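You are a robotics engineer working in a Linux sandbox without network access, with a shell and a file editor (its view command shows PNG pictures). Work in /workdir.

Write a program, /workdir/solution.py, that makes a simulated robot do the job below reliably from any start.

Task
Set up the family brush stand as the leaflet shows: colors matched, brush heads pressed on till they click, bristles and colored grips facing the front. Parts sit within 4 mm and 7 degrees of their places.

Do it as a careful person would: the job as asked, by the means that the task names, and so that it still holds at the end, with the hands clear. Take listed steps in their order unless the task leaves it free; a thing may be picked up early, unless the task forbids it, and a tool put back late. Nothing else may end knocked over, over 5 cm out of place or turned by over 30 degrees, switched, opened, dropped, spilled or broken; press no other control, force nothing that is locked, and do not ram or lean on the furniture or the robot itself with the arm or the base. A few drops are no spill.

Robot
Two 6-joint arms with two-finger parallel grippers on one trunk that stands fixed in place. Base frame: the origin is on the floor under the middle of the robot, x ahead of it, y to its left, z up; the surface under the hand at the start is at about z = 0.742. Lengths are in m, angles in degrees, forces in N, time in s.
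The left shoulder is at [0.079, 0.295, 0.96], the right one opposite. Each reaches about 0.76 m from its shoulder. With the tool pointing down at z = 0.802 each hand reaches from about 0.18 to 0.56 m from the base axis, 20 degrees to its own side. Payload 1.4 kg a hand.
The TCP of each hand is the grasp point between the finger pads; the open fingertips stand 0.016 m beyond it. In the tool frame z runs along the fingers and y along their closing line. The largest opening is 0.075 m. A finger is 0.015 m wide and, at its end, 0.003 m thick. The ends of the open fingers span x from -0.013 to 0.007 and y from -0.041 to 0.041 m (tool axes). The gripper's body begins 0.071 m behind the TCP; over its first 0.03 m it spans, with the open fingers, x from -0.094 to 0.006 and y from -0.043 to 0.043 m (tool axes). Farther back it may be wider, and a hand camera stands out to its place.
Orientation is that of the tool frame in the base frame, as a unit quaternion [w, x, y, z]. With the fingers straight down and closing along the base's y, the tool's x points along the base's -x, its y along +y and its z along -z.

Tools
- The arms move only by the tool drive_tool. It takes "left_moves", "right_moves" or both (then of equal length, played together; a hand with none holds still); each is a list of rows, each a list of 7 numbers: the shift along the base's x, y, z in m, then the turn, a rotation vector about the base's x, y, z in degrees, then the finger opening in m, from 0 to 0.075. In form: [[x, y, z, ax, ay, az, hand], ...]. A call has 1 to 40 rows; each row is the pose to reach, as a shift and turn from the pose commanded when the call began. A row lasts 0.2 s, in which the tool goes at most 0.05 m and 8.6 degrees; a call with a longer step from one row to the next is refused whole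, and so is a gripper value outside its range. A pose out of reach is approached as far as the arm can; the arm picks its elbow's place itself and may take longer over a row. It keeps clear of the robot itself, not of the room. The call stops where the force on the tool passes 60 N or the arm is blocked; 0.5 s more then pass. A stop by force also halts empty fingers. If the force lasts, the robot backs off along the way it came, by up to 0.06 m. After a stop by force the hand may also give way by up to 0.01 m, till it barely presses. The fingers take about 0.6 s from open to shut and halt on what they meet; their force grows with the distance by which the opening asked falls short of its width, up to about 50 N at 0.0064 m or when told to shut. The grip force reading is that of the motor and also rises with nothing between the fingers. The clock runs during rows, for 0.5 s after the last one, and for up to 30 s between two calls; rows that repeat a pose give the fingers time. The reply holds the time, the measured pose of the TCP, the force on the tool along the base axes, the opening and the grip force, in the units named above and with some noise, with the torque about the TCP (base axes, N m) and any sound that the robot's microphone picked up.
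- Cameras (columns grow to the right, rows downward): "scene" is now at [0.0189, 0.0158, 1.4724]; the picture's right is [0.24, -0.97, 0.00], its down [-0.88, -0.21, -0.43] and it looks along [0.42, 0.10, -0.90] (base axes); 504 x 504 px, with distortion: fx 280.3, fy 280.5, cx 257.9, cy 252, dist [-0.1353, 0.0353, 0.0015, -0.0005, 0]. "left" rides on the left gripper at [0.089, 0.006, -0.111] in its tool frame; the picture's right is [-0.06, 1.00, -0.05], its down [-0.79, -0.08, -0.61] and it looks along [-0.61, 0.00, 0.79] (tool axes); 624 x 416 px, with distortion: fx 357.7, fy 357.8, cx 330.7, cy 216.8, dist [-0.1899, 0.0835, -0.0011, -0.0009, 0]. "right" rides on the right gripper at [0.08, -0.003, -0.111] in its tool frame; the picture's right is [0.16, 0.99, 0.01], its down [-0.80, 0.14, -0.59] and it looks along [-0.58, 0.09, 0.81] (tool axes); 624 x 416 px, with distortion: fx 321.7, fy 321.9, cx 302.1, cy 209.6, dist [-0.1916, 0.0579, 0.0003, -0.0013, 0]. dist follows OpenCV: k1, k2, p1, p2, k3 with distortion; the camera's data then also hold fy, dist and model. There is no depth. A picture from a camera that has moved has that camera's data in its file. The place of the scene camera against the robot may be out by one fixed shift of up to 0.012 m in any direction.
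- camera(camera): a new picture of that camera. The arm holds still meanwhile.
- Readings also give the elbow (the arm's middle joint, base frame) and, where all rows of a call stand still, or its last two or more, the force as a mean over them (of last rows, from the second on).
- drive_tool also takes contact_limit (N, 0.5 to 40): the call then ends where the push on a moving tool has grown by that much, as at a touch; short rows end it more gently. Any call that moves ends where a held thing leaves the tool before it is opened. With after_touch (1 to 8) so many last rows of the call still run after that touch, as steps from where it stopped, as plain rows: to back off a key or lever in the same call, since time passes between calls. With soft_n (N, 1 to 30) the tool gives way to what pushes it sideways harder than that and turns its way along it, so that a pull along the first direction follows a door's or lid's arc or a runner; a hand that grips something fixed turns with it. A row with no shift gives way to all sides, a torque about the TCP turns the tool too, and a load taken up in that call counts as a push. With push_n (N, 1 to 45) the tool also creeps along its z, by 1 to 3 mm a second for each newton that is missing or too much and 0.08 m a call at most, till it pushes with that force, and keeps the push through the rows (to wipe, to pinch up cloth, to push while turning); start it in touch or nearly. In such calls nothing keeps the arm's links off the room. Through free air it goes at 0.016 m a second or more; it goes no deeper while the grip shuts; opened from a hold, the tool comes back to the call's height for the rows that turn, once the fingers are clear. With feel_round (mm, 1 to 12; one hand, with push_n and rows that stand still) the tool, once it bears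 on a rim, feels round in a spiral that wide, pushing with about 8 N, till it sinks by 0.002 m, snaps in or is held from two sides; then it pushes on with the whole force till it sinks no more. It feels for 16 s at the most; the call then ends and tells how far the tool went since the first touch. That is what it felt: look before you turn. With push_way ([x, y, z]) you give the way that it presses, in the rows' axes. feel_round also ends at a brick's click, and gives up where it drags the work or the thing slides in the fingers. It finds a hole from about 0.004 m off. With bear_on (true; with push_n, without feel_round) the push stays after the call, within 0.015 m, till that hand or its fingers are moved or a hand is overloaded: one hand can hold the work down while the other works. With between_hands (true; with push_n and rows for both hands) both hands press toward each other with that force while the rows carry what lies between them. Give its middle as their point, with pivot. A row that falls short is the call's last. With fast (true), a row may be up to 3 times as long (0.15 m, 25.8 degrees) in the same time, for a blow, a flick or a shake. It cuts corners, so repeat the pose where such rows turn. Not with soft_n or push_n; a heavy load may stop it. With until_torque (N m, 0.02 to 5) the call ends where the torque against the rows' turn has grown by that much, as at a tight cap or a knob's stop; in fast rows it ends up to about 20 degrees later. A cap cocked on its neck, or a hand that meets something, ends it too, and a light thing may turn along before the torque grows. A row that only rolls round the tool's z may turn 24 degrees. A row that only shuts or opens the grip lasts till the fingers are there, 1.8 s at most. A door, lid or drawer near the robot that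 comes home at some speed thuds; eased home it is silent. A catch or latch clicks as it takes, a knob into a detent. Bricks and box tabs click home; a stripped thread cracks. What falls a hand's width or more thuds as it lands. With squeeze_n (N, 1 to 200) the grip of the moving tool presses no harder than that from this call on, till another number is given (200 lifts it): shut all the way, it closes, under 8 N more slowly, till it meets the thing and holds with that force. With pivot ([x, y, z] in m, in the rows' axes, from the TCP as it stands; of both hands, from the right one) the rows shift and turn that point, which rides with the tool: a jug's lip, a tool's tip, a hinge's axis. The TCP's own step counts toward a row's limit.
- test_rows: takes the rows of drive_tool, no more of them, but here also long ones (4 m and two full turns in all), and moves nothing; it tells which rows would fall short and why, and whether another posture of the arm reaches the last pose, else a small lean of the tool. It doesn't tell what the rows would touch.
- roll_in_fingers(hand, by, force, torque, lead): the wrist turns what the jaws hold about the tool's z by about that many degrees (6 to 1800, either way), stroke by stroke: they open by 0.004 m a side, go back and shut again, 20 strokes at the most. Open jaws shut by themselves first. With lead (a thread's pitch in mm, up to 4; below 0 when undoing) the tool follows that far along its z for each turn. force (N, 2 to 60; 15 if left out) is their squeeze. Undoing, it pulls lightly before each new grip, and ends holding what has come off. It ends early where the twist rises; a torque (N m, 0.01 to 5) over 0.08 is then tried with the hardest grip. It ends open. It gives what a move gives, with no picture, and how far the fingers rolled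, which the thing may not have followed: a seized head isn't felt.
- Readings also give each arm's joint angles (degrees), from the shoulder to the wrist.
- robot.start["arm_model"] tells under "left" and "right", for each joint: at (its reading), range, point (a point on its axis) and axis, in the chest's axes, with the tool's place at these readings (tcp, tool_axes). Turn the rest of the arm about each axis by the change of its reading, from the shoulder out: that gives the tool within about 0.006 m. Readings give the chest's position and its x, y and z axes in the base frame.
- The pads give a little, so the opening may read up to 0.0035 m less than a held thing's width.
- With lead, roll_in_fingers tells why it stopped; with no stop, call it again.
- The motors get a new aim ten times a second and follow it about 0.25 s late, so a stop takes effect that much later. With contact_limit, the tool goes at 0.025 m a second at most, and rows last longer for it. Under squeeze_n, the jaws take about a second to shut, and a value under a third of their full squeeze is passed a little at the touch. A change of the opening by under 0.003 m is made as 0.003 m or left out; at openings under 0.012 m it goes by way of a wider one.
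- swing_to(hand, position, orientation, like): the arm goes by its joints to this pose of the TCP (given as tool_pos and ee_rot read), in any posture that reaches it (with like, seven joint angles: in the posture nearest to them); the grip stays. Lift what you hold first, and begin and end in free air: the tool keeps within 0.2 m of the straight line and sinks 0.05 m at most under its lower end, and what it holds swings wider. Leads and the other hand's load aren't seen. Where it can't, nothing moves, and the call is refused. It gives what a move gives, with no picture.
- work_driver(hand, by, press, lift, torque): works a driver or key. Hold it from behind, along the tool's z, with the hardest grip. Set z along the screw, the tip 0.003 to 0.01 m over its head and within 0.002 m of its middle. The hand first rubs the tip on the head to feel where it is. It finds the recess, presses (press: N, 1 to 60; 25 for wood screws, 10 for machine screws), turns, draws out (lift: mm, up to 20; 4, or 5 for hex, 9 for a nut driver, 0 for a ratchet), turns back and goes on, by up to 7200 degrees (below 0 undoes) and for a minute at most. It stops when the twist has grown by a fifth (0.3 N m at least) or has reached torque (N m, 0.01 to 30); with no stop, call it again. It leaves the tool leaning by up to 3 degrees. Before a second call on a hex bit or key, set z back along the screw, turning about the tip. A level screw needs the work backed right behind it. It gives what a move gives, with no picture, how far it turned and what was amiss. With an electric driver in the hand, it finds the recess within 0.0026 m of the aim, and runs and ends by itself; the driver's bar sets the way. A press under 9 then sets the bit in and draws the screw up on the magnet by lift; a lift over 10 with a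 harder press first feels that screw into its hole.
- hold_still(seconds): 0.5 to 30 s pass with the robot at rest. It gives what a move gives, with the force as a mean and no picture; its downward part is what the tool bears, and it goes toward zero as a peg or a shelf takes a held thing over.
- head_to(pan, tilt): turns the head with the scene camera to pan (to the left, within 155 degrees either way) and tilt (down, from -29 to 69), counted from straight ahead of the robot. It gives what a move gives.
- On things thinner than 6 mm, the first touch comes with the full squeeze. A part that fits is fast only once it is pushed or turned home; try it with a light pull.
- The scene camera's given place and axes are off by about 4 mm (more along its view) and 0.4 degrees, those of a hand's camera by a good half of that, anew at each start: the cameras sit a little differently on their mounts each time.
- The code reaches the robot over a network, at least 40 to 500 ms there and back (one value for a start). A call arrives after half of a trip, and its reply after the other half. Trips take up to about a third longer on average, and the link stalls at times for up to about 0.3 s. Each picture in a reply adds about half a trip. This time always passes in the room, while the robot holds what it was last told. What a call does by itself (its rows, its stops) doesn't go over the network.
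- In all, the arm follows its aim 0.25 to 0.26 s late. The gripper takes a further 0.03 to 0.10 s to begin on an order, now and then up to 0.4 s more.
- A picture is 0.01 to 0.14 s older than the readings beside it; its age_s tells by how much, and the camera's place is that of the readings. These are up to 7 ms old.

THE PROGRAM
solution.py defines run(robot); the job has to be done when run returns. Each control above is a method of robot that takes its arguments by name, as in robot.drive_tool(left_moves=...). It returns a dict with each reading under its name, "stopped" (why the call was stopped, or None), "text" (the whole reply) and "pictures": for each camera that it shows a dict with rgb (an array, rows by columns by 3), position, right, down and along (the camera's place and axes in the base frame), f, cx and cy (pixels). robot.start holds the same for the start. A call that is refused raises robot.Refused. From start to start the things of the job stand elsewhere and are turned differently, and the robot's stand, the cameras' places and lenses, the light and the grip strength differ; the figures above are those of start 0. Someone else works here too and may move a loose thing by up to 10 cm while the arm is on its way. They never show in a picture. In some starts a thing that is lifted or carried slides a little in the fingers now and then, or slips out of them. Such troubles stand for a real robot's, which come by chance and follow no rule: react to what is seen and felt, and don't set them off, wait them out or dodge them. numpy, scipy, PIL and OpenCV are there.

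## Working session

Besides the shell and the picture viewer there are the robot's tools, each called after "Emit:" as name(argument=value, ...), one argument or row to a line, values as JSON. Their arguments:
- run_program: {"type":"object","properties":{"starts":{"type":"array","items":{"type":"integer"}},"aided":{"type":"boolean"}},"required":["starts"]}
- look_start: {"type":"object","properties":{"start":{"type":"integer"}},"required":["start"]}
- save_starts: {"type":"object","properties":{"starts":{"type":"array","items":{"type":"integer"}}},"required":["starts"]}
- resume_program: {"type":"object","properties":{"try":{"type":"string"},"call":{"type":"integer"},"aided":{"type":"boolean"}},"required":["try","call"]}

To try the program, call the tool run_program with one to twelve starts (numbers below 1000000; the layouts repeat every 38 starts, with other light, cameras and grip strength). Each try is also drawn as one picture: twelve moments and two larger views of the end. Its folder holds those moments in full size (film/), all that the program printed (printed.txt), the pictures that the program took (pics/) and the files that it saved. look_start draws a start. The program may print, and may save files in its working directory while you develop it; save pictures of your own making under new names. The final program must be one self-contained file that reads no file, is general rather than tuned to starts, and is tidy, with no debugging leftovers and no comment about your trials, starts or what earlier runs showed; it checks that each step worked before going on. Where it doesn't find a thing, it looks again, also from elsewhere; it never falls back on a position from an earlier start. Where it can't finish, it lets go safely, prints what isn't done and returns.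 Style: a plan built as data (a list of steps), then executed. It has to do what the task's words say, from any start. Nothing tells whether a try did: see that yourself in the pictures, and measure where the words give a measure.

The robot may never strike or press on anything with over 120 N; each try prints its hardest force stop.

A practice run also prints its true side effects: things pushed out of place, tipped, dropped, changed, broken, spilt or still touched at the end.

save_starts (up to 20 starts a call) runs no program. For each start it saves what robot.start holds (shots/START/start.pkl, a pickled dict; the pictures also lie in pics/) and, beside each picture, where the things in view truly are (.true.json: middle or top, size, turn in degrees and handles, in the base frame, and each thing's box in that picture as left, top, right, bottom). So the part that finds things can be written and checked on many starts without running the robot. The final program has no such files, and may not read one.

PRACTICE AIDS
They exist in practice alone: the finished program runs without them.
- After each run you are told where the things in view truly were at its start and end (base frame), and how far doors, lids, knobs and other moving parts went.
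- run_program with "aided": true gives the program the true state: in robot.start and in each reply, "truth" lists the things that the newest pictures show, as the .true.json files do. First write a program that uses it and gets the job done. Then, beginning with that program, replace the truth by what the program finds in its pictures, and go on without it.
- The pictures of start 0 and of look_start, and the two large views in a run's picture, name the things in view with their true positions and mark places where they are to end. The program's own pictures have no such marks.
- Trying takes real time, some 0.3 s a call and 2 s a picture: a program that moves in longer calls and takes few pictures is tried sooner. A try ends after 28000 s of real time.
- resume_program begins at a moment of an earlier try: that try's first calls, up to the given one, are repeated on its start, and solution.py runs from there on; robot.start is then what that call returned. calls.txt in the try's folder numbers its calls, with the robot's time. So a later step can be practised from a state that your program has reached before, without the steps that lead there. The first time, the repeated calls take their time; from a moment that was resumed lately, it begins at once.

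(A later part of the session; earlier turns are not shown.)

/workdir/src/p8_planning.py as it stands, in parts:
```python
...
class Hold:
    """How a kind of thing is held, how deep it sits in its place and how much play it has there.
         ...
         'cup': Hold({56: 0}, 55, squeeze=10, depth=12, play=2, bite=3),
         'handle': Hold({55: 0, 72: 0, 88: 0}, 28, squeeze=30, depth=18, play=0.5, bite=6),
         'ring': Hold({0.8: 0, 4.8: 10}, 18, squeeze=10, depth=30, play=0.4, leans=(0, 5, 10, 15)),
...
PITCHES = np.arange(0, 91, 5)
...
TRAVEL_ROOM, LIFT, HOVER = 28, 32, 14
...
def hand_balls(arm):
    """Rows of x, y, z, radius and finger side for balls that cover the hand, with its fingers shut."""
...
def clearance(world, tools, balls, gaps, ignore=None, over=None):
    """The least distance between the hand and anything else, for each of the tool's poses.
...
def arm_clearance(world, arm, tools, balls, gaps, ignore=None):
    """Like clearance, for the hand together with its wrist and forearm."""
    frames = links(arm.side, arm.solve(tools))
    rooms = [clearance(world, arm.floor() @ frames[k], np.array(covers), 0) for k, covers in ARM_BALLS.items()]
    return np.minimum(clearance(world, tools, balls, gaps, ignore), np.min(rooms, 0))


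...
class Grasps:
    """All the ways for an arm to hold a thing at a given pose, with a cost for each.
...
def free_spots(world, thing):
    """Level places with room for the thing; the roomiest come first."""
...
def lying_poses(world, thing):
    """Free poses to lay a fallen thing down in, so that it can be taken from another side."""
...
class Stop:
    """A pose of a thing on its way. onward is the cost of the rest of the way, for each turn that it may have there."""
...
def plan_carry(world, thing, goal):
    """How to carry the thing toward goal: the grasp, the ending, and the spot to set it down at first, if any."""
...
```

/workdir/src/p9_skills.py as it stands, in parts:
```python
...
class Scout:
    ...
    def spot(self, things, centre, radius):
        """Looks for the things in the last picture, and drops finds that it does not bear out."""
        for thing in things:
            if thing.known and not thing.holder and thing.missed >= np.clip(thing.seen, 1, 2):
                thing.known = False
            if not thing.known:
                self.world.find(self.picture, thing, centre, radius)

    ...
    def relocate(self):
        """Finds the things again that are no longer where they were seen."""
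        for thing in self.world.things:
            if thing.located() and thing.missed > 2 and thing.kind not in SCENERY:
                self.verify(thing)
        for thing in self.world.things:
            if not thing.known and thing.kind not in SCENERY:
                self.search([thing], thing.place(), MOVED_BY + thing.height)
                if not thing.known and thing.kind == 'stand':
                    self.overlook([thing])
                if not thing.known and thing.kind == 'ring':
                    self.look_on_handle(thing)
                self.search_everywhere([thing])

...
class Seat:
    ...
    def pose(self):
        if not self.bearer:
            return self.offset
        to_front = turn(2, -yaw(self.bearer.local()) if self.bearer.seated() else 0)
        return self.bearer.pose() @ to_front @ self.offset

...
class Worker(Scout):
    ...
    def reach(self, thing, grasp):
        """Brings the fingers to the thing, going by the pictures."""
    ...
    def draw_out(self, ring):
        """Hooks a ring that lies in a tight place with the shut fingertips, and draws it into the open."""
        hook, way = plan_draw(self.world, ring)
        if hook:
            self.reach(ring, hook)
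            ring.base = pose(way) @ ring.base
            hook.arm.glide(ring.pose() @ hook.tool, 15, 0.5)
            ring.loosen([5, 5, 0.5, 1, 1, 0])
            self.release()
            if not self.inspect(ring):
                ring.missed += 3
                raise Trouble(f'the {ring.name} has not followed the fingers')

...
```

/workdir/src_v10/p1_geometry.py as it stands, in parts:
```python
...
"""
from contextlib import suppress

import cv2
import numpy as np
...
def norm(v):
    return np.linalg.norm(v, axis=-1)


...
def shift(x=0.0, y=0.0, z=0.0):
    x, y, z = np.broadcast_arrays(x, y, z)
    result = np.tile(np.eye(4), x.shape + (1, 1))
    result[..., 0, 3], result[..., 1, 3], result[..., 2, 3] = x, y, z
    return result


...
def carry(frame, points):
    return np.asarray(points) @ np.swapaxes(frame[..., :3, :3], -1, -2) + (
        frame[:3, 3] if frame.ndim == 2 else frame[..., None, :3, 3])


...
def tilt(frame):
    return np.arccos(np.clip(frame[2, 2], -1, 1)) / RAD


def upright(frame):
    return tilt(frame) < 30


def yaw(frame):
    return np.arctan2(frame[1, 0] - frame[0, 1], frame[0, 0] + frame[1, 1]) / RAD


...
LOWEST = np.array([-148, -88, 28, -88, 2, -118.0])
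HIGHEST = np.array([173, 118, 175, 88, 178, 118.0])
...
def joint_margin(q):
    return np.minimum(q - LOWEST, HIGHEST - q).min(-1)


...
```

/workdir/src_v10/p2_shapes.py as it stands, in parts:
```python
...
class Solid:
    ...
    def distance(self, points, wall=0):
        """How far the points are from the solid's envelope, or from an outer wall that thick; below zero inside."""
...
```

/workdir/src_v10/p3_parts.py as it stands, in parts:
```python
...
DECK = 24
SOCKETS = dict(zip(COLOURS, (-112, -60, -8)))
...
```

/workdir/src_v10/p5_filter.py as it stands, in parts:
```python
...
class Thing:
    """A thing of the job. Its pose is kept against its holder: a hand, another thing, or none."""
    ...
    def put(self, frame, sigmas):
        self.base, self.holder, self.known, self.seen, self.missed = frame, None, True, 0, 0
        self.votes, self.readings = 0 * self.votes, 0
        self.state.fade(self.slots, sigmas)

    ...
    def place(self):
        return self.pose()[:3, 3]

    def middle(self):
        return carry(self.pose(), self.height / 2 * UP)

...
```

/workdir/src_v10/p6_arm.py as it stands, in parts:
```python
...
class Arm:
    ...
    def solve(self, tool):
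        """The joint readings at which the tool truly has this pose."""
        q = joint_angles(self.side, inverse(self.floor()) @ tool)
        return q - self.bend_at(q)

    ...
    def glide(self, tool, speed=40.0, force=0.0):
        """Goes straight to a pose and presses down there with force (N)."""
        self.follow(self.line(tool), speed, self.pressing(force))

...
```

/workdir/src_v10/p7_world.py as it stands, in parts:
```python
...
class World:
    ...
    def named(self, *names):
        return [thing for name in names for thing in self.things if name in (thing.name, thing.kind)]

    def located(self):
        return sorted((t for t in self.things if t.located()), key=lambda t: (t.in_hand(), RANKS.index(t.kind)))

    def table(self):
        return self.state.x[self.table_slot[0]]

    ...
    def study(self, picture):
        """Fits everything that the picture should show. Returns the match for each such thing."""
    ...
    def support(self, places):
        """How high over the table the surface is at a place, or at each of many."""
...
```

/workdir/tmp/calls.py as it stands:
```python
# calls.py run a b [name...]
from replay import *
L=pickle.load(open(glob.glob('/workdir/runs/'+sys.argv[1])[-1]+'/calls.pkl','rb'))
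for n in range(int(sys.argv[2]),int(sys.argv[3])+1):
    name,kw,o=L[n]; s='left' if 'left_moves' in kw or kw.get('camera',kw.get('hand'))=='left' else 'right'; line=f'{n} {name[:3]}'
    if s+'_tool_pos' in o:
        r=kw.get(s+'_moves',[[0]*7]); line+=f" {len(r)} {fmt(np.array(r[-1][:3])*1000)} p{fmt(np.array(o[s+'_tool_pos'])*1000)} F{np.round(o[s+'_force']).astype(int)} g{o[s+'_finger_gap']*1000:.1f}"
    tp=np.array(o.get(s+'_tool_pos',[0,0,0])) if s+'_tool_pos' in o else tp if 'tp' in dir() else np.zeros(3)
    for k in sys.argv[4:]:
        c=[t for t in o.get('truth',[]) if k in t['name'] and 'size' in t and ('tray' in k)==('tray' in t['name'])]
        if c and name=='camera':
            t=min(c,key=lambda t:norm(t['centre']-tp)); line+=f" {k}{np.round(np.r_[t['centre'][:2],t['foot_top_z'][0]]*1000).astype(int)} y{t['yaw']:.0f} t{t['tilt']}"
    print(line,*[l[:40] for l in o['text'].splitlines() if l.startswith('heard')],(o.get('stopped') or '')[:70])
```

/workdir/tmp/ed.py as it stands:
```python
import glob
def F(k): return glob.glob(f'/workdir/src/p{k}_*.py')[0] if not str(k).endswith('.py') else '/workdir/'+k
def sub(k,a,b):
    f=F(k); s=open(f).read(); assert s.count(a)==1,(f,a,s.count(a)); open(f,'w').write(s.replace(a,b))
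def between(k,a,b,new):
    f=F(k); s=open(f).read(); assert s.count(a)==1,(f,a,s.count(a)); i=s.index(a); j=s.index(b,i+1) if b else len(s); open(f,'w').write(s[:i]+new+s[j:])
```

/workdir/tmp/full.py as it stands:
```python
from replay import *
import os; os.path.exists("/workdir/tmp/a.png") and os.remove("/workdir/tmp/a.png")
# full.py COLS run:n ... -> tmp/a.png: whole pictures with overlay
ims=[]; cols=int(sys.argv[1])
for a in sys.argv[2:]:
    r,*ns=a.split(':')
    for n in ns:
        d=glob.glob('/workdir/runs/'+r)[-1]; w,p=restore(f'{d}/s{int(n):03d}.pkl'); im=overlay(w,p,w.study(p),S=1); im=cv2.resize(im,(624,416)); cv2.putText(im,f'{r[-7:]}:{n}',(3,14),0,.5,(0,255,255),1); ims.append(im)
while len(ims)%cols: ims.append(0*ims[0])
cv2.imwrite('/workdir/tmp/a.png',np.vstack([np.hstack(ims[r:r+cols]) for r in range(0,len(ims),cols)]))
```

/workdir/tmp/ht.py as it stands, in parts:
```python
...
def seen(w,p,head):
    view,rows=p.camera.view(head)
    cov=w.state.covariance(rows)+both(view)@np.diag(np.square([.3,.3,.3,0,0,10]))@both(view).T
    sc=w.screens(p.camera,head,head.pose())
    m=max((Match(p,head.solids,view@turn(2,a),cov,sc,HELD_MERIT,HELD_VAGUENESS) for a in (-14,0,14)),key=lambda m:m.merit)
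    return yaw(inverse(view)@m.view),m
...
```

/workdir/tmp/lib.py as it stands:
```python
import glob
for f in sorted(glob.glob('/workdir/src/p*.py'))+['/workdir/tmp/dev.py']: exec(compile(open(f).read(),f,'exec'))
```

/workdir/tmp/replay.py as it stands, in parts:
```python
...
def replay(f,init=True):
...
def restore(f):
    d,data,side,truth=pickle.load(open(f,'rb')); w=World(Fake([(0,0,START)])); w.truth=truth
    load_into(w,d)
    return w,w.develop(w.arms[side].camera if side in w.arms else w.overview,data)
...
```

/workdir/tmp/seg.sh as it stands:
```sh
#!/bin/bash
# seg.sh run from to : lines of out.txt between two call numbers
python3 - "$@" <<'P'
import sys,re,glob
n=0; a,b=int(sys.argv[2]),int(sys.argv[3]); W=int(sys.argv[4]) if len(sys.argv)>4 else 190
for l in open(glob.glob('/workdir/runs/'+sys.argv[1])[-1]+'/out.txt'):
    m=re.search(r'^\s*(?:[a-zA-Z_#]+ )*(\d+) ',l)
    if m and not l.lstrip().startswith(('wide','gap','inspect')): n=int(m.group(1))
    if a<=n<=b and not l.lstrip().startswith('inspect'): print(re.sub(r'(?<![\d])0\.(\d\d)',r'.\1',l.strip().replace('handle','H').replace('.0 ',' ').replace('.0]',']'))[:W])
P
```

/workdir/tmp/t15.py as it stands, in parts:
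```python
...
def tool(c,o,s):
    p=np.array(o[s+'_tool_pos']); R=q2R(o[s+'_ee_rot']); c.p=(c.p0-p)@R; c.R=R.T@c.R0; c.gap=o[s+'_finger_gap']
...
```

```bash
cd /workdir; python3 tmp/judge.py '057*'; N=40 python3 tmp/ev.py '057_*' | sed 's/D:[a-z]*[0-9]* | //g; s/## [0-9]* heard: snap | //g' | cut -c1-1500
```

```text
057_start100 OK [2. 2.] snaps 3
057_start105 OK [2.3 1. ] snaps 3
057_start106 OK [1.4 2. ] snaps 3
057_start108 FAIL [1.9 1. ] snaps 0 Stopped because neither hand can bring the head to its place. Not done: heads pressed on, bristles to the front; everything still in place; each head has clicked, in line with its grip; hands clear
057_start109 OK [2.1 2. ] snaps 3
057_start110 OK [1.2 1. ] snaps 3
057_start111 FAIL [427.7  27. ] snaps 0 pink toothbrush handle 300.7mm 6deg t0 pink ring 418.1mm 0deg t0 blue toothbrush handle 116.5mm 27deg t78 blue ring 246.8mm 0deg t0 green ring 427.7mm 0deg t0 floss box 3.2mm 0deg t9 Stopped because neither hand can bring the blue handle to its place. Not done: handles into their sockets, grips to the front; rings onto their handles; grips still to the front; heads pressed on, bristles to the front; everything still in place; each head has clicked, in line with its grip; hands clear
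057_start112 OK [2.3 2. ] snaps 3
057_start113 OK [2.5 2. ] snaps 3
057_start114 OK [1.2 2. ] snaps 3
057_start115 OK [1.7 3. ] snaps 3
057_start116 OK [1.5 1. ] snaps 3
== 057_start100
BLOCKED 303 pink ring 4.8 for 0 | D:c594
== 057_start105
D:c616
== 057_start106
MOVED head 363-371 [-3.  1. -1.] | MOVED head 397-405 [3. 3. 0.] | MOVED head 644-646 [-1. -3.  0.] | D:c745
== 057_start108
MOVED head 346-348 [9. 3. 2.] | TROUBLE 354 the fingers do not get to the blue ring draw_out, reach, reach | MOVED head 348-358 [6. 3. 2.] | MOVED head 362-364 [9. 5. 1.] | MOVED head 364-372 [6. 5. 2.] | TROUBLE 379 the head is not where it was grasp, grasp, reach, reach, confirm | TROUBLE 386 the head is not where it was grasp, grasp, reach, reach, confirm | BLOCKED 445 blue ring 32.4 for 22 | BLOCKED 463 blue ring 32.8 for 22 | ## 473 heard: thud | MOVED head 497-499 [-6.  2.  2.] | BLOCKED 611 blue ring 6.6 for 0 | BLOCKED 653 green ring 6.6 for 0 | TROUBLE 681 neither hand can bring the head to its place plan_carry | TROUBLE 687 neither hand can bring the head to its place plan_carry | TROUBLE 691 neither hand can bring the head to its place plan_carry | TROUBLE 695 neither hand can bring the head to its place plan_carry | TROUBLE 701 neither hand can bring the head to its place plan_carry | TROUBLE 705 neither hand can bring the head to its place plan_carry | TROUBLE 709 neither hand can bring the head to its place plan_carry | TROUBLE 715 neither hand can bring the head to its place plan_carry | TROUBLE 721 neither hand can bring the head to its place plan_carry | Stopped because neither hand can bring the head to its place. Not done: heads pressed on, bristles to the fron
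== 057_start109
D:c715
== 057_start110
D:c548
== 057_start111
## stopped 179 stopped in row 9 (left hand): the held thing left the tool; the commanded pose is now the measu | TROUBLE 180 the left arm was stopped in row 9 (left hand): the held thing left the tool; the commanded pose is | TROUBLE 193 neither hand can bring the blue handle to its place plan_carry | TROUBLE 195 neither hand can bring the blue handle to its place plan_carry | TROUBLE 197 neither hand can bring the blue handle to its place plan_carry | TROUBLE 199 neither hand can bring the blue handle to its place plan_carry | TROUBLE 201 neither hand can bring the blue handle to its place plan_carry | TROUBLE 203 neither hand can bring the blue handle to its place plan_carry | TROUBLE 213 neither hand can bring the blue handle to its place plan_carry | TROUBLE 215 neither hand can bring the blue handle to its place plan_carry | Stopped because neither hand can bring the blue handle to its place. Not done: handles into their sockets, gri
== 057_start112
BLOCKED 94 saucer 4.3 for 0 | BLOCKED 109 saucer 4.9 for 0 | BLOCKED 124 saucer 4.8 for 0 | BLOCKED 456 green ring 5.6 for 0 | D:c802
== 057_start113
TROUBLE 232 the place is out of reach turn_to_front, twist, twist, grasp, grasp, reach, reach, glide, line, tr | MOVED handle 364-366 [-3.  0.  0.] | BLOCKED 453 pink ring 5.5 for 0 | D:c766
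== 057_start114
TROUBLE 222 the pink handle may have turned grasp, grasp, reach, reach, confirm | BLOCKED 314 green ring 6.6 for 0 | BLOCKED 369 blue ring 5.1 for 0 | MOVED head 399-407 [ 0. -3.  1.] | D:c658
== 057_start115
MOVED head 365-373 [ 6. -3.  2.] | MOVED head 425-433 [ 1. -4.  0.] | BLOCKED 483 pink ring 7.3 for 0 | ## stopped 551 stopped in row 15 (left hand): the arm was blocked; the commanded pose is now the measured one | MOVED head 583-586 [-3.  1.  0.] | ## stopped 629 stopped in row 15 (left hand): the arm was blocked; the commanded pose is now the measured one | D:c755
== 057_start116
TROUBLE 131 the green handle may have turned grasp, grasp, reach, reach, confirm | BLOCKED 364 green ring 5.5 for 0 | MOVED head 397-405 [ 4. -4. -1.] | D:c661
```

```bash
cd /workdir; tmp/seg.sh '057_*t111' 140 220 220 | head -70
```

```text
140 l greenH(273,.78,1.44,1) [4 2 8 -0.7]
gap 26.5 in hand [-0.9 -0.2 1 0.5 -1.1 -0.2]
142 l greenH(309,.66,1.38,0) [3.5 2.7 8.4 -0.5]
insert 142 green H ending 0,0
144 l stand(142,.95,1.68,1) greenH(309,.65,1.36,0) [3.9 0.1 8.6 0.4] [2.8 -0.6 8.2 0.3] est[-5.5 -2.1 46 -0 0.4 0.1] true[-6 -2.9 45 0] tilt 0,0
146 l stand(185,.91,1.51,3) greenH(309,.72,1.39,0) [3.3 0.6 8.3 0.1] [2.9 -0.3 8.2 0.2] est[-5.8 -1.3 18.1 0.4 0.8 -0.1] true[-5 -2.9 18 0] tilt 1,0
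155 l stand(196,.87,1.52,2) greenH(309,.68,1.35,0) [3.2 0.4 8 0.6] [2.8 -0.3 8.2 0.2] est[-0.1 -0.1 19.3 0.7 -0.3 0.4] true[-1 -1.9 19 0] tilt 1,0
157 l stand(209,.89,1.48,1) greenH(280,.76,1.41,0) [3.4 -0.1 8.7 0.5] [2.8 -0.3 8.2 0.2] est[-1 0.5 8.1 0.8 -0.2 0.3] true[-2 -0.9 7 0] tilt 1,0
159 l stand(230,.88,1.47,2) greenH(270,.77,1.32,1) [4.1 0.4 8.2 -0.1] [2.8 -0.1 8.2 0.2] est[-0.8 -0.5 0 0.5 0.1 -0.2] true[-2 -1.9 0 0] tilt 1,0
163 l stand(183,.90,1.52,1) greenH(272,.88,1.36,2) [3.5 0.8 7.8 0.5] [3 0.1 8.2 0.2] est[-0.1 -0.4 -0.4 -0.1 0.4 -0.7] true[-0 -0.9 0 -1] tilt 0,0
166 r greenH(372,.66,1.35,2) [2.7 0.6 8.1 0.4]
DONE 166 324s green H est[-0.4 -0.2 -0 -0 0 -0.8] true[-0 -0.9 0 -1] tilt 0,0
grasp 166 blue H left pitch 35 z 103 q [-8.6 27.7 107.1 12.5 81 -13] doubt 0.4
169 l blueH(279,.89,1.15,0) [3.1 2.3 8.2 0.4]
171 l blueH(317,.91,1.16,0) [3 2.3 8.2 0.4]
173 l blueH(333,.85,1.20,0) [3.1 2.3 8.2 0.4]
176 l blueH(280,.89,1.23,1) [3.3 2.4 8.2 0.4]
gap 27.1 in hand [-0.4 -0.1 0.9 -0.1 -0.7 -0.1]
178 l blueH(315,.76,1.18,1) [2.6 2.6 8.9 0.3]
insert 178 blue H ending 0,0
## stopped 179 stopped in row 9 (left hand): the held thing left the tool; the commanded pose is now the measured one
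TROUBLE 180 the left arm was stopped in row 9 (left hand): the held thing left the tool; the commanded pose is now the measured one ['work_on', 'advance', 'insert', 'insert', 'hover', 'travel', 'go', 'follow', 'send']
184 l stand(198,.79,1.20,1) blueH!(274,.12,.10,5) [-32.7 4.9 132 -39.7] [3.3 -0.1 8.2 0.2] est[3.8 75 46.8 -2.2 5.4 -12.8] true[48 72 -29 27] tilt 78,0
187 l stand(383,.83,1.15,1) [-32.7 4.9 132 -39.7] [3.3 -0.1 8.1 0.2] est[3.7 74.9 46.8 -2.2 5.4 -12.8] true[48 72 -29 27] tilt 78,0
found 187 blue H 2.33 [515.1 257.4 756.1] [7 -0.5 4.1 27.6]
189 l stand(392,.89,1.27,0) blueH(132,.86,.79,5) [4 0.7 8.2 33.8] [3.3 -0.1 8.3 0.1] est[2.7 141.2 -10.5 81.4 5.2 50.6] true[48 72 -29 27] tilt 78,0
191 l stand(314,.78,1.34,1) blueH(161,.89,1.45,1) floss!(45,.16,.66,4) [3.4 0.6 8.5 36.5] [3.3 -0.2 8.3 0.1] est[2.7 141.5 -10.9 81.4 2.6 52.9] true[48 72 -29 27] tilt 78,0
193 l blueH(257,.77,1.27,2) [3.4 0.4 8.3 36.8]
TROUBLE 193 neither hand can bring the blue H to its place ['work_on', 'advance', 'plan_carry']
195 l blueH(261,.74,1.28,0) [3.4 0.4 8.3 37]
TROUBLE 195 neither hand can bring the blue H to its place ['work_on', 'advance', 'plan_carry']
197 l blueH(266,.60,1.34,0) [3.4 0.4 8.3 37.1]
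TROUBLE 197 neither hand can bring the blue H to its place ['work_on', 'advance', 'plan_carry']
199 l blueH(287,.76,1.51,1) floss!(60,.13,.41,1) [3.3 0.4 8.3 37.1]
TROUBLE 199 neither hand can bring the blue H to its place ['work_on', 'advance', 'plan_carry']
201 l blueH(269,.75,1.19,0) [3.3 0.4 8.3 37.3]
TROUBLE 201 neither hand can bring the blue H to its place ['work_on', 'advance', 'plan_carry']
203 l blueH(283,.81,1.55,0) floss!(60,.07,.53,2) [3.3 0.5 8.3 37.3]
TROUBLE 203 neither hand can bring the blue H to its place ['work_on', 'advance', 'plan_carry']
205 l stand(364,.89,1.46,0) [3.3 -0 8.3 0.1]
207 l floss!(47,.38,1.18,1) [0.4 1.2 7.1 -0.1]
209 l floss!(24,.50,.63,1) [0.3 1.2 7.1 -0.1]
211 l floss(26,.50,1.11,1) [0.4 1.1 7.1 -0.1]
213 l blueH(231,.78,1.21,0) [3.2 0.5 8.3 -14.6]
TROUBLE 213 neither hand can bring the blue H to its place ['work_on', 'advance', 'plan_carry']
215 l blueH(310,.63,1.00,8) [2.4 -0.1 7.8 -32]
TROUBLE 215 neither hand can bring the blue H to its place ['work_on', 'advance', 'plan_carry']
Stopped because neither hand can bring the blue H to its place. Not done: Hs into their sockets, grips to the front; rings onto their Hs; grips still to the front; heads pressed on, bristles to the front; everything stil
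```

```bash
cd /workdir; python3 tmp/full.py 2 057_start111:187 057_start111:191 057_start111:193 057_start111:199 && echo done
```

```text
done
```

View /workdir/tmp/a.png

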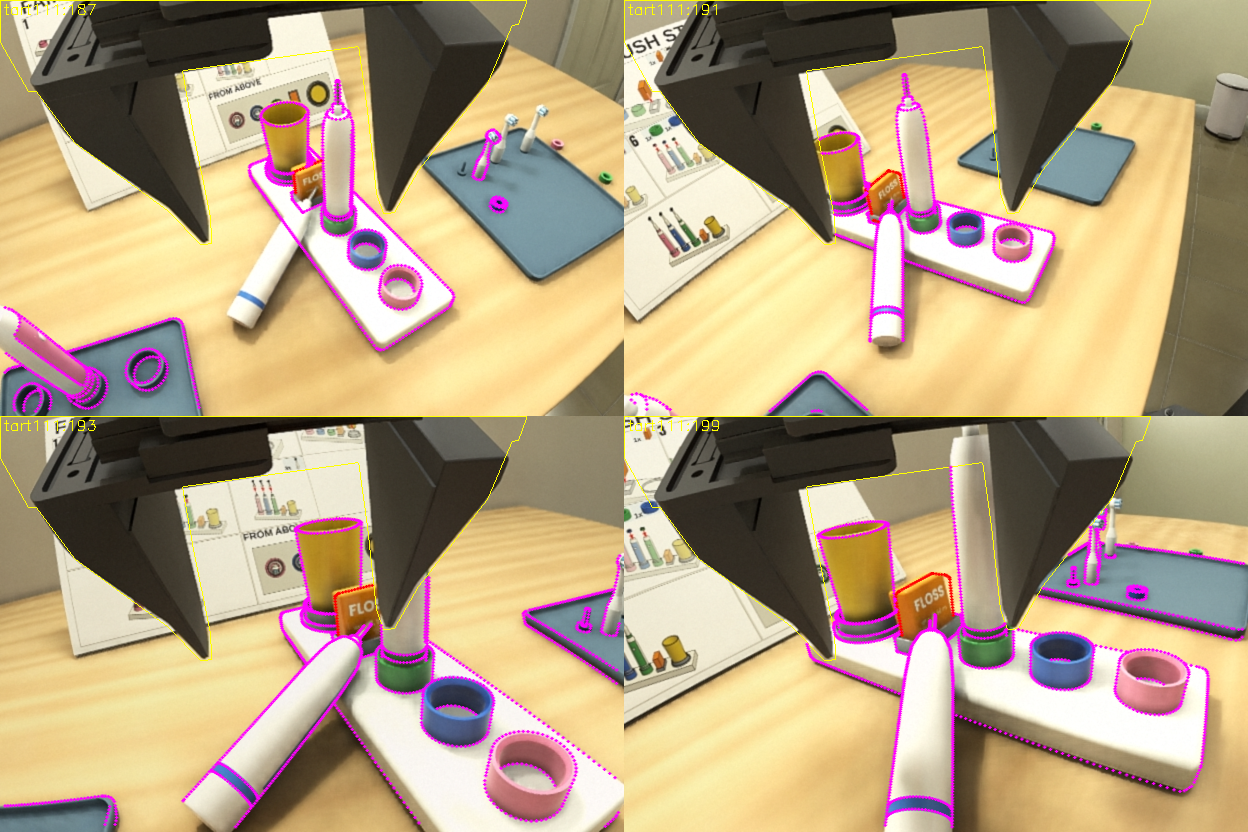

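```bash
cd /workdir; cat > tmp/t2.py <<'EOF'
import sys; A=sys.argv[1:]; sys.argv=sys.argv[:1]
exec(open('/workdir/tmp/replay.py').read())
w,p=restore('/workdir/runs/'+A[0]+'.pkl'); w.study(p)
for t in w.named(A[1]):
    print(t.name,t.place(),tilt(t.pose()),yaw(t.pose()),'table',w.table(),'support',w.support(t.place()),t.known)
    s=Stop(w,t,t.pose())
    for (a,r),g in s.grasps.items():
        i=np.unravel_index(g.costs.argmin(),g.costs.shape)
        print(' ',a.side,r,g.costs.min(),np.isfinite(g.costs).sum(),g.azimuths[i[0]],PITCHES[i[1]],i[2])
    print(' spots',[np.round(x).tolist() for x in free_spots(w,t)])
    print(' lying',len(lying_poses(w,t)))
print([ (t.name,t.known,t.missed) for t in w.things if not t.known or t.missed])
EOF
python3 tmp/t2.py 057_start111/s199 'blue handle'; python3 tmp/t2.py 057_start108/s695 head; tmp/seg.sh '057_*t108' 660 700 200 | head -40
```

```text
blue handle [514.07 258.91 755.34] 77.99093565441835 65.468227629359 table 742.280574992264 support 0.0 True
  left False inf 0 0.0 0 0
  left True inf 0 0.0 0 0
  right False inf 0 0.0 0 0
  right True inf 0 0.0 0 0
 spots [[365.0, 295.0, 742.0], [380.0, 445.0, 746.0], [635.0, 295.0, 742.0], [380.0, 370.0, 746.0], [425.0, 265.0, 742.0], [425.0, -155.0, 746.0], [575.0, 265.0, 742.0], [500.0, 250.0, 742.0], [635.0, -20.0, 742.0], [605.0, 370.0, 742.0], [395.0, 10.0, 742.0], [440.0, 490.0, 746.0], [380.0, 205.0, 742.0], [575.0, 10.0, 742.0], [425.0, -80.0, 746.0], [440.0, 400.0, 746.0], [500.0, 10.0, 742.0], [485.0, -185.0, 746.0], [635.0, 220.0, 742.0], [380.0, 85.0, 742.0], [515.0, -125.0, 746.0]]
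 lying 16
[('floss', True, 2), ('pink ring', True, 1)]
head [ 559.8  -153.47  745.9 ] 0.04089000373739636 -88.88314187690254 table 737.6185905432284 support 4.0 True
  left False inf 0 0 0 0
  right False inf 0 0 0 0
 spots [[350.0, 220.0, 738.0], [335.0, 295.0, 738.0], [350.0, 415.0, 742.0], [425.0, -170.0, 742.0], [380.0, 490.0, 742.0], [365.0, 145.0, 738.0], [410.0, 250.0, 738.0], [365.0, 70.0, 738.0], [410.0, -95.0, 742.0], [575.0, 325.0, 738.0], [485.0, -125.0, 742.0], [425.0, 175.0, 738.0], [395.0, 355.0, 742.0], [485.0, -200.0, 742.0], [380.0, -35.0, 738.0], [425.0, 430.0, 742.0], [590.0, -20.0, 738.0], [425.0, 100.0, 738.0], [485.0, 265.0, 738.0], [590.0, 55.0, 738.0]]
 lying 0
head [ 559.81 -153.5   745.82] 0.12298319872403003 -88.11528049406188 table 737.6185905432284 support 4.0 True
  left False inf 0 0 0 0
  right False inf 0 0 0 0
 spots [[350.0, 220.0, 738.0], [335.0, 295.0, 738.0], [350.0, 415.0, 742.0], [425.0, -170.0, 742.0], [380.0, 490.0, 742.0], [365.0, 145.0, 738.0], [410.0, 250.0, 738.0], [365.0, 70.0, 738.0], [410.0, -95.0, 742.0], [575.0, 325.0, 738.0], [485.0, -125.0, 742.0], [425.0, 175.0, 738.0], [395.0, 355.0, 742.0], [485.0, -200.0, 742.0], [380.0, -35.0, 738.0], [425.0, 430.0, 742.0], [590.0, -20.0, 738.0], [425.0, 100.0, 738.0], [485.0, 265.0, 738.0], [590.0, 55.0, 738.0]]
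 lying 0
head [ 551.14 -225.94  741.6 ] 0.1591303946950546 -60.33880033238959 table 737.6185905432284 support 4.0 True
  left False inf 0 0 0 0
  right False 3.060146454409733 486 120 30 0
 spots [[350.0, 220.0, 738.0], [335.0, 295.0, 738.0], [425.0, -200.0, 742.0], [350.0, 415.0, 742.0], [380.0, 490.0, 742.0], [365.0, 145.0, 738.0], [425.0, -125.0, 742.0], [410.0, 250.0, 738.0], [365.0, 70.0, 738.0], [575.0, 325.0, 738.0], [425.0, 175.0, 738.0], [485.0, -170.0, 742.0], [395.0, 355.0, 742.0], [380.0, -35.0, 738.0], [425.0, 430.0, 742.0], [485.0, -95.0, 742.0], [590.0, -20.0, 738.0], [425.0, 100.0, 738.0], [485.0, 265.0, 738.0], [590.0, 55.0, 738.0]]
 lying 0
[]
663 l greenH(164,.77,1.13,1) greenring(79,.81,1.31,0) [2.6 0.2 5.9 0] [2 0.3 5.8 -0.5] est[-0.3 0.1 -0.1 -0.3 0 -0.1] true[-1 0 0 68.5] tilt 0,0
DONE 663 1306s green ring est[-0.1 -0 -0 -0 -0 22.5] true[-1 0 0 91] tilt 0,0
666 l pinkH(258,.76,1.23,1) [2.8 -0.3 6.2 0.3]
668 l pinkH(320,.75,1.15,1) [2.8 -0.3 6.2 0.3]
DONE 668 1315s pink H est[-0.8 0 0.5 -0.1 -0.1 -0.6] true[-1.6 0.5 0 -1] tilt 0,0
670 l blueH(263,.78,.81,0) [2.8 0 5.9 0.3]
672 l blueH(317,.82,.82,1) [2.8 0 5.9 0.3]
DONE 672 1322s blue H est[0.3 -0.1 0.2 0 -0.1 1.4] true[-0.5 -0.1 0 1] tilt 0,0
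674 l greenH(280,.78,1.14,1) [2.1 -0.1 5.8 -0.7]
676 l greenH(289,.83,1.06,1) [2.1 -0 5.8 -0.6]
DONE 676 1328s green H est[-0.4 0.3 0.2 0.1 -0.1 -0.5] true[-0.5 0.4 0 0] tilt 0,0
679 r head(67,.91,1.25,6) [2.5 -0.6 5.7 0.2]
681 r head(117,.94,1.55,1) [2.4 -0.6 5.7 0.5]
TROUBLE 681 neither hand can bring the head to its place ['work_on', 'advance', 'plan_carry']
683 r head(93,.89,1.27,2) [2.4 -0.5 5.7 -1.5]
685 r head(113,.87,1.50,1) [2.5 -0.5 5.5 0.6]
687 r head(74,.86,1.34,3) [2.4 -0.6 5.6 -0.3]
TROUBLE 687 neither hand can bring the head to its place ['work_on', 'advance', 'plan_carry']
689 r head(117,.87,1.33,1) [2.3 -0.5 5.6 2.2]
691 r head(115,.94,1.56,2) [2.3 -0.6 5.7 0.3]
TROUBLE 691 neither hand can bring the head to its place ['work_on', 'advance', 'plan_carry']
693 r head(116,.91,1.25,0) [2.3 -0.5 5.6 -0.7]
695 r head(118,.89,1.41,1) [2.3 -0.5 5.6 -0.9]
TROUBLE 695 neither hand can bring the head to its place ['work_on', 'advance', 'plan_carry']
697 r head(111,.86,1.29,1) [2.3 -0.5 5.6 -0.6]
699 r head(112,.85,1.54,1) [2.3 -0.5 5.7 -30.3]
```

```bash
cd /workdir; cat > tmp/t3.py <<'EOF'
import sys; A=sys.argv[1:]; sys.argv=sys.argv[:1]
exec(open('/workdir/tmp/replay.py').read())
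w,p=restore('/workdir/runs/'+A[0]+'.pkl'); w.study(p)
t=w.named(A[1])[0]
def tightness(self, world, frame, stations, chosen):
        thing, balls, gaps = self.thing, hand_balls(self.arm), self.openings[chosen]
        tips, body = (balls[:, 2] > -5) & (balls[:, 4] != 0), balls[balls[:, 4] == 0]
        roots = balls[~tips & (balls[:, 4] != 0)]
        floor = frame[2, 3] if upright(frame) else world.table() + world.support(frame[:3, 3])
        rooms = [arm_clearance(world, self.arm, station, balls[~tips], gaps, thing) for station in stations]
        rooms += [clearance(world, stations[0], balls[tips], gaps - less, thing, floor + 5.5) + less / 8
                  for less in np.outer([0, 0.5, 1], gaps - self.widths[chosen])]
        rooms += [2.5 * (clearance(world, stations[0], roots, self.widths[chosen], thing, floor + 5.5) - 1.5)]
        rooms += [(solid.distance(carry(self.grasps[chosen], body[:, :3])) - body[:, 3]).min(1) + 3
                  for solid in thing.bodies]
        room = np.min(rooms, 0)
        idx=np.argwhere(chosen); print(self.arm.side,len(idx))
        for k in np.argsort(-room)[:6]: print('  ',self.azimuths[idx[k][0]],PITCHES[idx[k][1]],idx[k][2],np.array(rooms)[:,k].round(0))
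        return np.where(room > 0.5, 60 / np.clip(room, 0.5, 16) ** 1.5, np.inf)
Grasps.tightness=tightness
for r in (False,True):
    a=w.arms['left']; g=Grasps(w,a,t,t.pose(),LIFT,r)
    tools=t.pose()@g.grasps
    ok=(np.abs(tools[..., 2, 1]) < 0.3) & (tools[..., 2, 2] < 0.05)
    st=np.array([tools @ shift(z=-part * g.backs) for part in (0, 0.5, 1)] + [shift(z=LIFT) @ tools]); q=a.solve(st); m=np.where(ok,joint_margin(q).min(0),-999)
    print('reverse',r)
    for pi in range(0,len(PITCHES),2):
        i=np.unravel_index(m[:,pi].argmax(),m[:,pi].shape); print(PITCHES[pi],m[:,pi].max().round(1),q[0][i[0],pi,i[1]].round(0), tools[i[0],pi,i[1]][:3,2].round(2), tools[i[0],pi,i[1]][:3,0].round(2))
print(LOWEST,HIGHEST)
EOF
python3 tmp/t3.py 057_start111/s199 'blue handle'; tmp/seg.sh '057_*t108' 335 400 220 | head -60
```

```text
left 30
   232.5 90 0 [-3.  1.  8. -1. 24. 27. 29. 39. 66. 76. 78.]
   255.0 90 0 [-7. -5. -1. -7. 17. 20. 24. 27. 66. 76. 78.]
   247.5 90 0 [-7. -3.  2. -7. 19. 22. 25. 26. 66. 76. 78.]
   240.0 90 0 [-8. -4.  1. -7. 21. 24. 27. 30. 66. 76. 78.]
   232.5 90 1 [-15. -11.  -0.  -6.  14.  16.  18.   4.  66.  76.  78.]
   255.0 85 0 [-15. -15. -14. -15.  15.  19.  22.   6.  59.  68.  70.]
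reverse False
0 -53.7 [ 22. 105.  14. 137. 123.  -6.] [-0.54  0.82 -0.21] [-0.14  0.15  0.98]
10 -46.6 [ 24. 101.  14. 130. 122.  -4.] [-0.49  0.79 -0.37] [-0.34  0.22  0.91]
20 -38.3 [ 23.  98.  14. 120. 124.  -4.] [-0.39  0.77 -0.52] [-0.52  0.28  0.81]
30 -28.5 [ 23.  95.  14. 111. 122. -11.] [-0.29  0.7  -0.65] [-0.58  0.41  0.71]
40 -19.3 [ 22.  93.  14. 102. 120. -17.] [-0.19  0.62 -0.76] [-0.62  0.53  0.58]
50 -13.5 [ 22.  90.  14.  94. 117. -22.] [-0.08  0.52 -0.85] [-0.64  0.63  0.44]
60 -13.5 [ 21.  88.  15.  86. 113. -28.] [ 0.04  0.4  -0.91] [-0.64  0.71  0.29]
70 11.6 [ 20.  72.  43.  63. 108. -32.] [ 0.15  0.27 -0.95] [-0.63  0.77  0.12]
80 37.0 [ 18.  59.  67.  43. 102. -36.] [ 0.25  0.14 -0.96] [-0.59  0.8  -0.04]
90 53.3 [ 16.  51.  83.  27.  95. -39.] [ 0.35 -0.   -0.94] [-0.54  0.82 -0.21]
reverse True
0 -999.0 [ -11.   92.   83. -113.   25.   85.] [ 0.54 -0.82  0.21] [-0.65 -0.56 -0.52]
10 -43.9 [  -6.   92.   93.  -98.   25. -162.] [ 0.52 -0.85  0.04] [0.17 0.15 0.97]
20 -33.2 [ -9.  80. 105. -80.  31. 151.] [ 0.63 -0.77 -0.12] [-0.15 -0.27  0.95]
30 -21.5 [ -8.  70. 113. -64.  37. 139.] [ 0.64 -0.71 -0.29] [-0.04 -0.4   0.91]
40 -14.4 [ -7.  62. 117. -49.  45. 132.] [ 0.64 -0.63 -0.44] [ 0.08 -0.52  0.85]
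50 -8.3 [ -9.  59.  98.   9.  39. 126.] [ 0.29 -0.75 -0.6 ] [ 0.46 -0.44  0.77]
60 -4.5 [ -7.  57.  92.  23.  47. 122.] [ 0.2  -0.66 -0.72] [ 0.51 -0.56  0.66]
70 -3.0 [ -5.  56.  86.  35.  56. 121.] [ 0.11 -0.55 -0.82] [ 0.53 -0.67  0.52]
80 -2.9 [ -2.  57.  77.  47.  65. 121.] [ 0.02 -0.43 -0.9 ] [ 0.54 -0.75  0.37]
90 -3.9 [  0.  61.  66.  59.  73. 122.] [-0.08 -0.29 -0.95] [ 0.54 -0.82  0.21]
[-148.  -88.   28.  -88.    2. -118.] [173. 118. 175.  88. 178. 118.]
336 l pinkH(229,.58,1.28,13) pinkring(72,.69,1.27,0) [0.4 1.1 6.3 0] [0.5 0.7 6 -0.6] est[1.9 1.2 0.2 -0 -0.7 0.3] true[2 1 0 -138] tilt 1,1
340 l pinkH(166,.61,1.27,1) pinkring(84,.94,1.45,4) [2.9 0.9 6.2 0] [2.4 0.5 6.5 -0.1] est[0.6 0.2 -0.4 0.1 -1 0.3] true[0 0 0 -131] tilt 0,0
DONE 340 571s pink ring est[0 0.1 -0 0 0 15.1] true[0 0 0 -116] tilt 0,0
hook 340 blue ring right 40
344 r bluering(74,.92,1.43,0) [-0.4 1.3 6.3 0]
346 r bluering(73,.95,1.39,1) [-0.4 1.2 6.3 0]
348 r bluering(69,.70,.95,10) [-10.4 0.1 6.2 0]
TROUBLE 354 the fingers do not get to the blue ring ['work_on', 'advance', 'draw_out', 'reach', 'reach']
wide blue ring 2.05,34->2.17 [-1.1 1.8 11.4 -0.5 -0.8 0.2]
358 r bluering(80,.81,1.36,6) [-13.5 -3.1 6.2 0]
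hook 358 blue ring right 40
wide blue ring 2.16,50->2.23 [-0.9 1.7 9.4 -0.1 0.4 -0.1]
wide green ring 1.18,7->1.81 [0.9 1.6 7.9 -0 -0 -0]
360 r bluering(83,.83,1.40,9) [-5.3 -2.8 6.2 0]
362 r bluering(74,.77,1.18,7) [-4.6 -2.8 6.2 0]
wide blue ring .40,6->1.68 [-1.8 2 12.6 -0 0.1 -0]
364 r bluering(56,.73,.95,17) head!(74,.16,.08,0) [-6.2 -3.7 6.2 0]
wide green ring .41,1->1.86 [6.2 3 13.3 -0 0.5 -0.2]
372 r bluering(81,.98,1.59,12) head!(84,.11,.01,3) [-2.9 -1.5 6 0]
wide head .20,1->1.56 [25.3 10.8 6.7 -1.5 -6 5.1]
375 r bluering(56,.91,1.25,6) [-1 -0.8 5.9 0]
grasp 375 blue ring left pitch 45 z 16 q [52.9 70.2 54.9 11.1 77 -12.1] doubt 11.4
378 l bluering(70,.89,1.36,6) head!(119,.07,.01,1) head!(101,.08,.04,1) [-0.6 -0.7 6 0]
TROUBLE 379 the head is not where it was ['work_on', 'advance', 'grasp', 'grasp', 'reach', 'reach', 'confirm']
wide head .17,3->1.89 [-8.5 18.2 23.7 -2.9 7.5 -2.9]
wide head 1.25,12->1.64 [-8.8 0.2 9.6 -0.6 31.8 -13.6]
382 l head(90,.64,1.00,13) head!(74,.05,-.00,3) [-28.8 -27.4 6.1 16.9]
grasp 382 blue ring left pitch 45 z 16 q [57.1 70.5 55.1 6.2 93.5 5.6] doubt 10.6
wide head .10,2->1.70 [27.3 0.9 1.4 -0.2 1.1 0.1]
385 l bluering(75,.92,1.43,7) head!(55,.25,.28,10) head!(104,.05,.00,4) [-0.7 -0.3 6.2 0]
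TROUBLE 386 the head is not where it was ['work_on', 'advance', 'grasp', 'grasp', 'reach', 'reach', 'confirm']
wide head 1.31,35->2.00 [-7.1 7.4 18.2 -0 -6.1 2.5]
389 r head!(84,.23,.36,15) head!(92,.24,.27,12) [-29.2 -28.1 6.1 16.9]
391 r head!(73,.26,.41,4) head!(80,.68,.96,40) [-29.3 -28.1 6.1 16.9]
393 r head!(89,.76,1.13,32) [-29.2 -28.1 6.1 16.9]
395 r head!(63,.24,.18,19) [-29.2 -28.1 6.2 16.9]
found 395 head 2.07 [566.9 -155 743.6] [4.4 1 3.4 6.1]
wide head .81,7->1.67 [-2.1 17.2 6 -1.3 -0.5 -0.1]
wide head 1.15,10->2.23 [4.6 -13.8 -3.4 1.1 1.8 -0.3]
397 r head(55,.93,1.30,6) [2.9 2.2 3.9 6.2]
399 r head!(60,.15,-.04,1) head(61,.84,1.07,3) [1.4 -0.3 6.1 5.6]
grasp 399 blue ring left pitch 45 z 16 q [52.6 70.3 54.7 11.3 76.5 -12.6] doubt 10.6
```

```bash
cd /workdir; python3 tmp/full.py 2 057_start108:344 057_start108:346 057_start108:348 057_start108:364 && python3 tmp/calls.py '057_*t108' 343 373 'blue ring' | cut -c1-200
```

```text
343 dri 15 [64.7 205.9 -236.8] p[342.4 -238.3 787.7] F[ 1 -1  1] g0.0 
344 cam blue ring[ 372 -242  736] y-73 t0 
345 dri 7 [23.1 1.4 -10.6] p[357.2 -238.2 772.9] F[-2  1  1] g0.0 
346 cam blue ring[ 372 -242  736] y-73 t0 
347 dri 5 [6.5 -1.9 -9.6] p[369.0 -238.7 767.5] F[-2  0  4] g0.0 
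348 cam blue ring[ 382 -241  736] y-71 t0 
349 dri 4 [2.4 -1.5 -0.2] p[376.3 -238.9 767.6] F[0 1 3] g0.0 
350 dri 4 [-0.6 0.1 -0.6] p[375.9 -237.7 767.5] F[-2 -1  3] g0.0 
351 dri 4 [-0.5 -0.2 0.6] p[376.4 -239.1 767.8] F[-1 -1  4] g0.0 
352 dri 4 [0.4 0.1 -0.5] p[376.4 -238.9 767.5] F[-1  0  4] g0.0 
353 dri 4 [-0.6 0.3 0.5] p[376.8 -238.6 767.6] F[-1  0  4] g0.0 
354 dri 4 [0.1 -0.2 0.2] p[376.9 -238.1 767.6] F[-2  0  3] g0.0 
355 dri 1 [6.5 1.8 4.3] p[377.4 -238.6 767.9] F[0 1 2] g0.0 
356 dri 2 [0.0 0.0 0.0] p[377.4 -238.6 768.0] F[0 0 2] g0.0 
357 dri 10 [-28.8 -1.2 24.5] p[355.2 -237.2 792.7] F[ 1 -1 -1] g0.0 
358 cam blue ring[ 391 -241  736] y-70 t0 
359 dri 7 [16.1 -11.5 -6.5] p[365.5 -250.7 787.6] F[-1  1  1] g0.0 
360 cam blue ring[ 391 -241  736] y-70 t0 
361 dri 7 [17.7 6.5 -13.2] p[375.4 -244.9 771.3] F[-2 -1  1] g0.0 
362 cam blue ring[ 391 -241  736] y-70 t0 
363 dri 5 [6.7 3.8 -9.2] p[387.2 -241.8 765.9] F[-1 -1  4] g0.0 
364 cam blue ring[ 403 -238  736] y-68 t0 
365 dri 4 [5.7 1.0 -0.8] p[397.9 -239.0 765.1] F[-1  0  0] g0.0 
366 dri 4 [-0.4 -1.2 0.3] p[395.9 -240.8 763.7] F[ 0 -1 -1] g0.0 
367 dri 3 [0.0 -0.0 0.2] p[394.8 -240.6 763.0] F[ 0  1 -1] g0.0 
368 dri 13 [10.4 24.9 -7.4] p[406.9 -216.3 760.3] F[-1 -1  1] g0.0 
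369 dri 1 [2.1 -0.6 4.9] p[407.2 -216.7 760.7] F[-1 -1  0] g0.0 
370 dri 2 [0.0 0.0 0.0] p[407.2 -216.7 760.8] F[-1 -1  0] g0.0 
371 dri 10 [-26.2 -9.5 26.5] p[387.2 -222.8 786.6] F[ 1  1 -2] g0.0 
372 cam blue ring[ 425 -229  736] y-67 t0 
373 dri 2 [0.0 0.0 0.0] p[386.1 -223.9 786.5] F[ 2  0 -2] g74.5 
```

View /workdir/tmp/a.png

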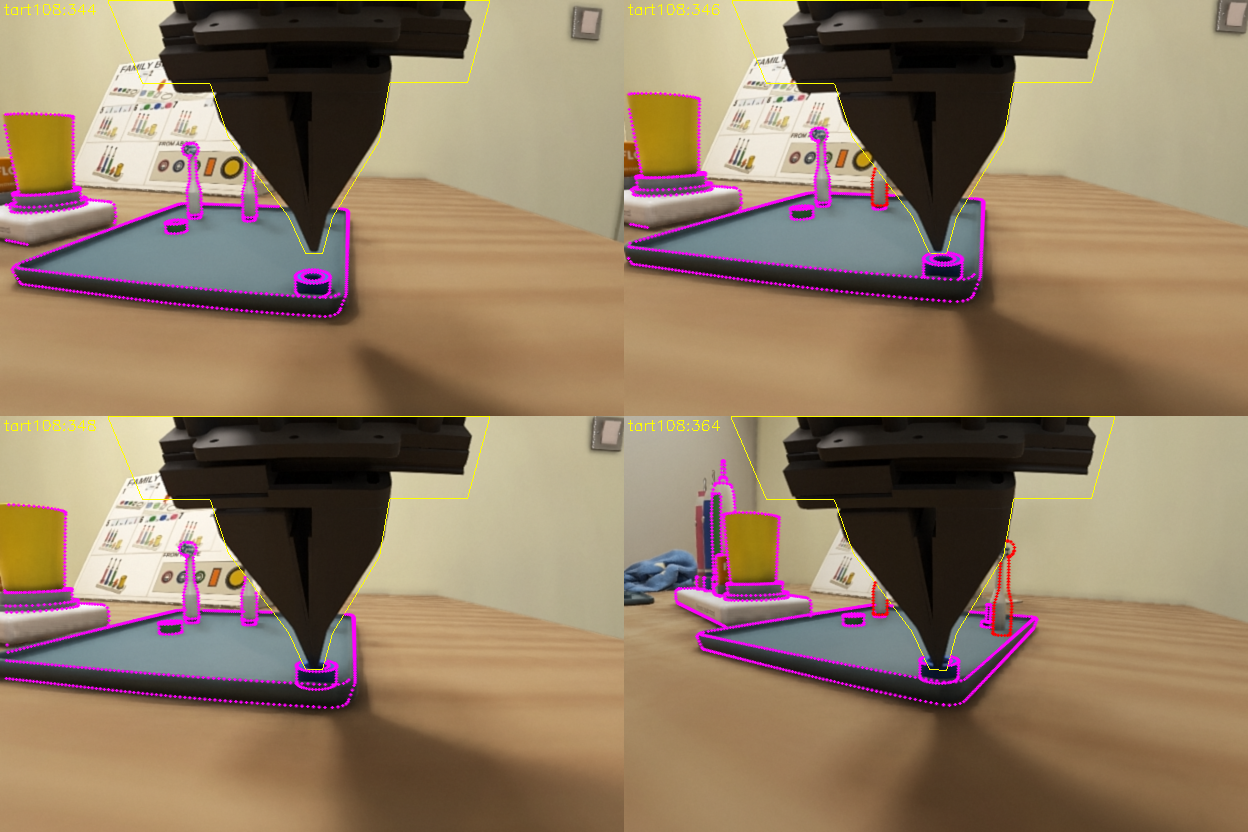

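```bash
cd /workdir; head -22 src/p1_geometry.py; grep -c ' hook ' runs/05[2-7]*/out.txt | grep -v ':0'; cd tmp; cat > e.py <<'EOF'
from ed import *
sub('8',"Hold({55: 0, 72: 0, 88: 0}, 28,","Hold({35: 8, 55: 0, 72: 0, 88: 0}, 28,")
sub('9',"""            self.reach(ring, hook)
            ring.base = pose(way) @ ring.base
            hook.arm.glide(ring.pose() @ hook.tool, 15, 0.5)
""","""            inside, hook.tool = hook.tool, shift(z=8) @ hook.tool
            self.reach(ring, hook)
            hook.arm.glide(ring.pose() @ inside, 15)
            ring.base = pose(way) @ ring.base
            hook.arm.glide(ring.pose() @ inside, 15, 0.5)
""")
sub('9',"""        \"\"\"Finds the things again that are no longer where they were seen.\"\"\"
""","""        \"\"\"Finds the things again that are no longer where they were seen, or were taken for one that is alike.\"\"\"
        for pair in combinations(self.world.named('head'), 2):
            if all(head.located() for head in pair) and norm(pair[0].middle() - pair[1].middle()) < 10:
                min(pair, key=Thing.seated).known = False
""")
sub('1',"from contextlib import suppress\n","from contextlib import suppress\nfrom itertools import combinations\n")
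EOF
python3 e.py; cd ..; cat > tmp/t4.py <<'EOF'
import sys; A=sys.argv[1:]; sys.argv=sys.argv[:1]
exec(open('/workdir/tmp/replay.py').read())
w,p=restore('/workdir/runs/'+A[0]+'.pkl'); w.study(p)
t=w.named(A[1])[0]; goal=w.named('stand')[0].pose()@shift(SOCKETS[t.colour],0,DECK)
for k in range(4):
    t0=time.time(); g,e,spot=plan_carry(w,t,goal); print(round(time.time()-t0,1),g.arm.side,g.tool[:3,3],np.degrees(np.arccos(-g.tool[2,2])),g.arm.solve(t.pose()@g.tool),None if spot is None else (spot[:3,3],spot[:3,2]))
    if spot is None: break
    t.put(spot@e,[1]*6)
EOF
python3 tmp/t4.py 057_start111/s199 'blue handle'
```

```text
"""Sets up the family brush stand as the leaflet shows.

Lengths are in mm and angles in degrees; poses are 4 x 4 matrices in the robot's base frame.
A Kalman filter fits the outlines of the parts to the pictures. It keeps track of the parts
and calibrates the arms and cameras on the way. The job itself is the list PLAN at the end.
"""
from contextlib import suppress

import cv2
import numpy as np

RAD = np.pi / 180
UP = np.array([0.0, 0.0, 1.0])
RANDOM = np.random.default_rng(0)


class Trouble(Exception):
    """A step did not go as intended."""


class Stuck(Trouble):
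    """A part could only be moved by force, so that it is no use to try again."""
runs/055_start88/out.txt:1
runs/055_start90/out.txt:1
runs/056_start88/out.txt:1
runs/057_start108/out.txt:2
runs/057_start112/out.txt:1
runs/057_start113/out.txt:1
28.4 left [ 4.5   7.79 41.4 ] 90.00000000000001 [ 10.12  56.18  70.58  44.54  82.58 -44.99] (array([380.  , 169.  , 756.38]), array([-0., -1.,  0.]))
1.5 left [ 2.73  4.72 67.14] 65.0 [ 43.88  61.1   73.41  64.08 106.91 -42.95] None
```

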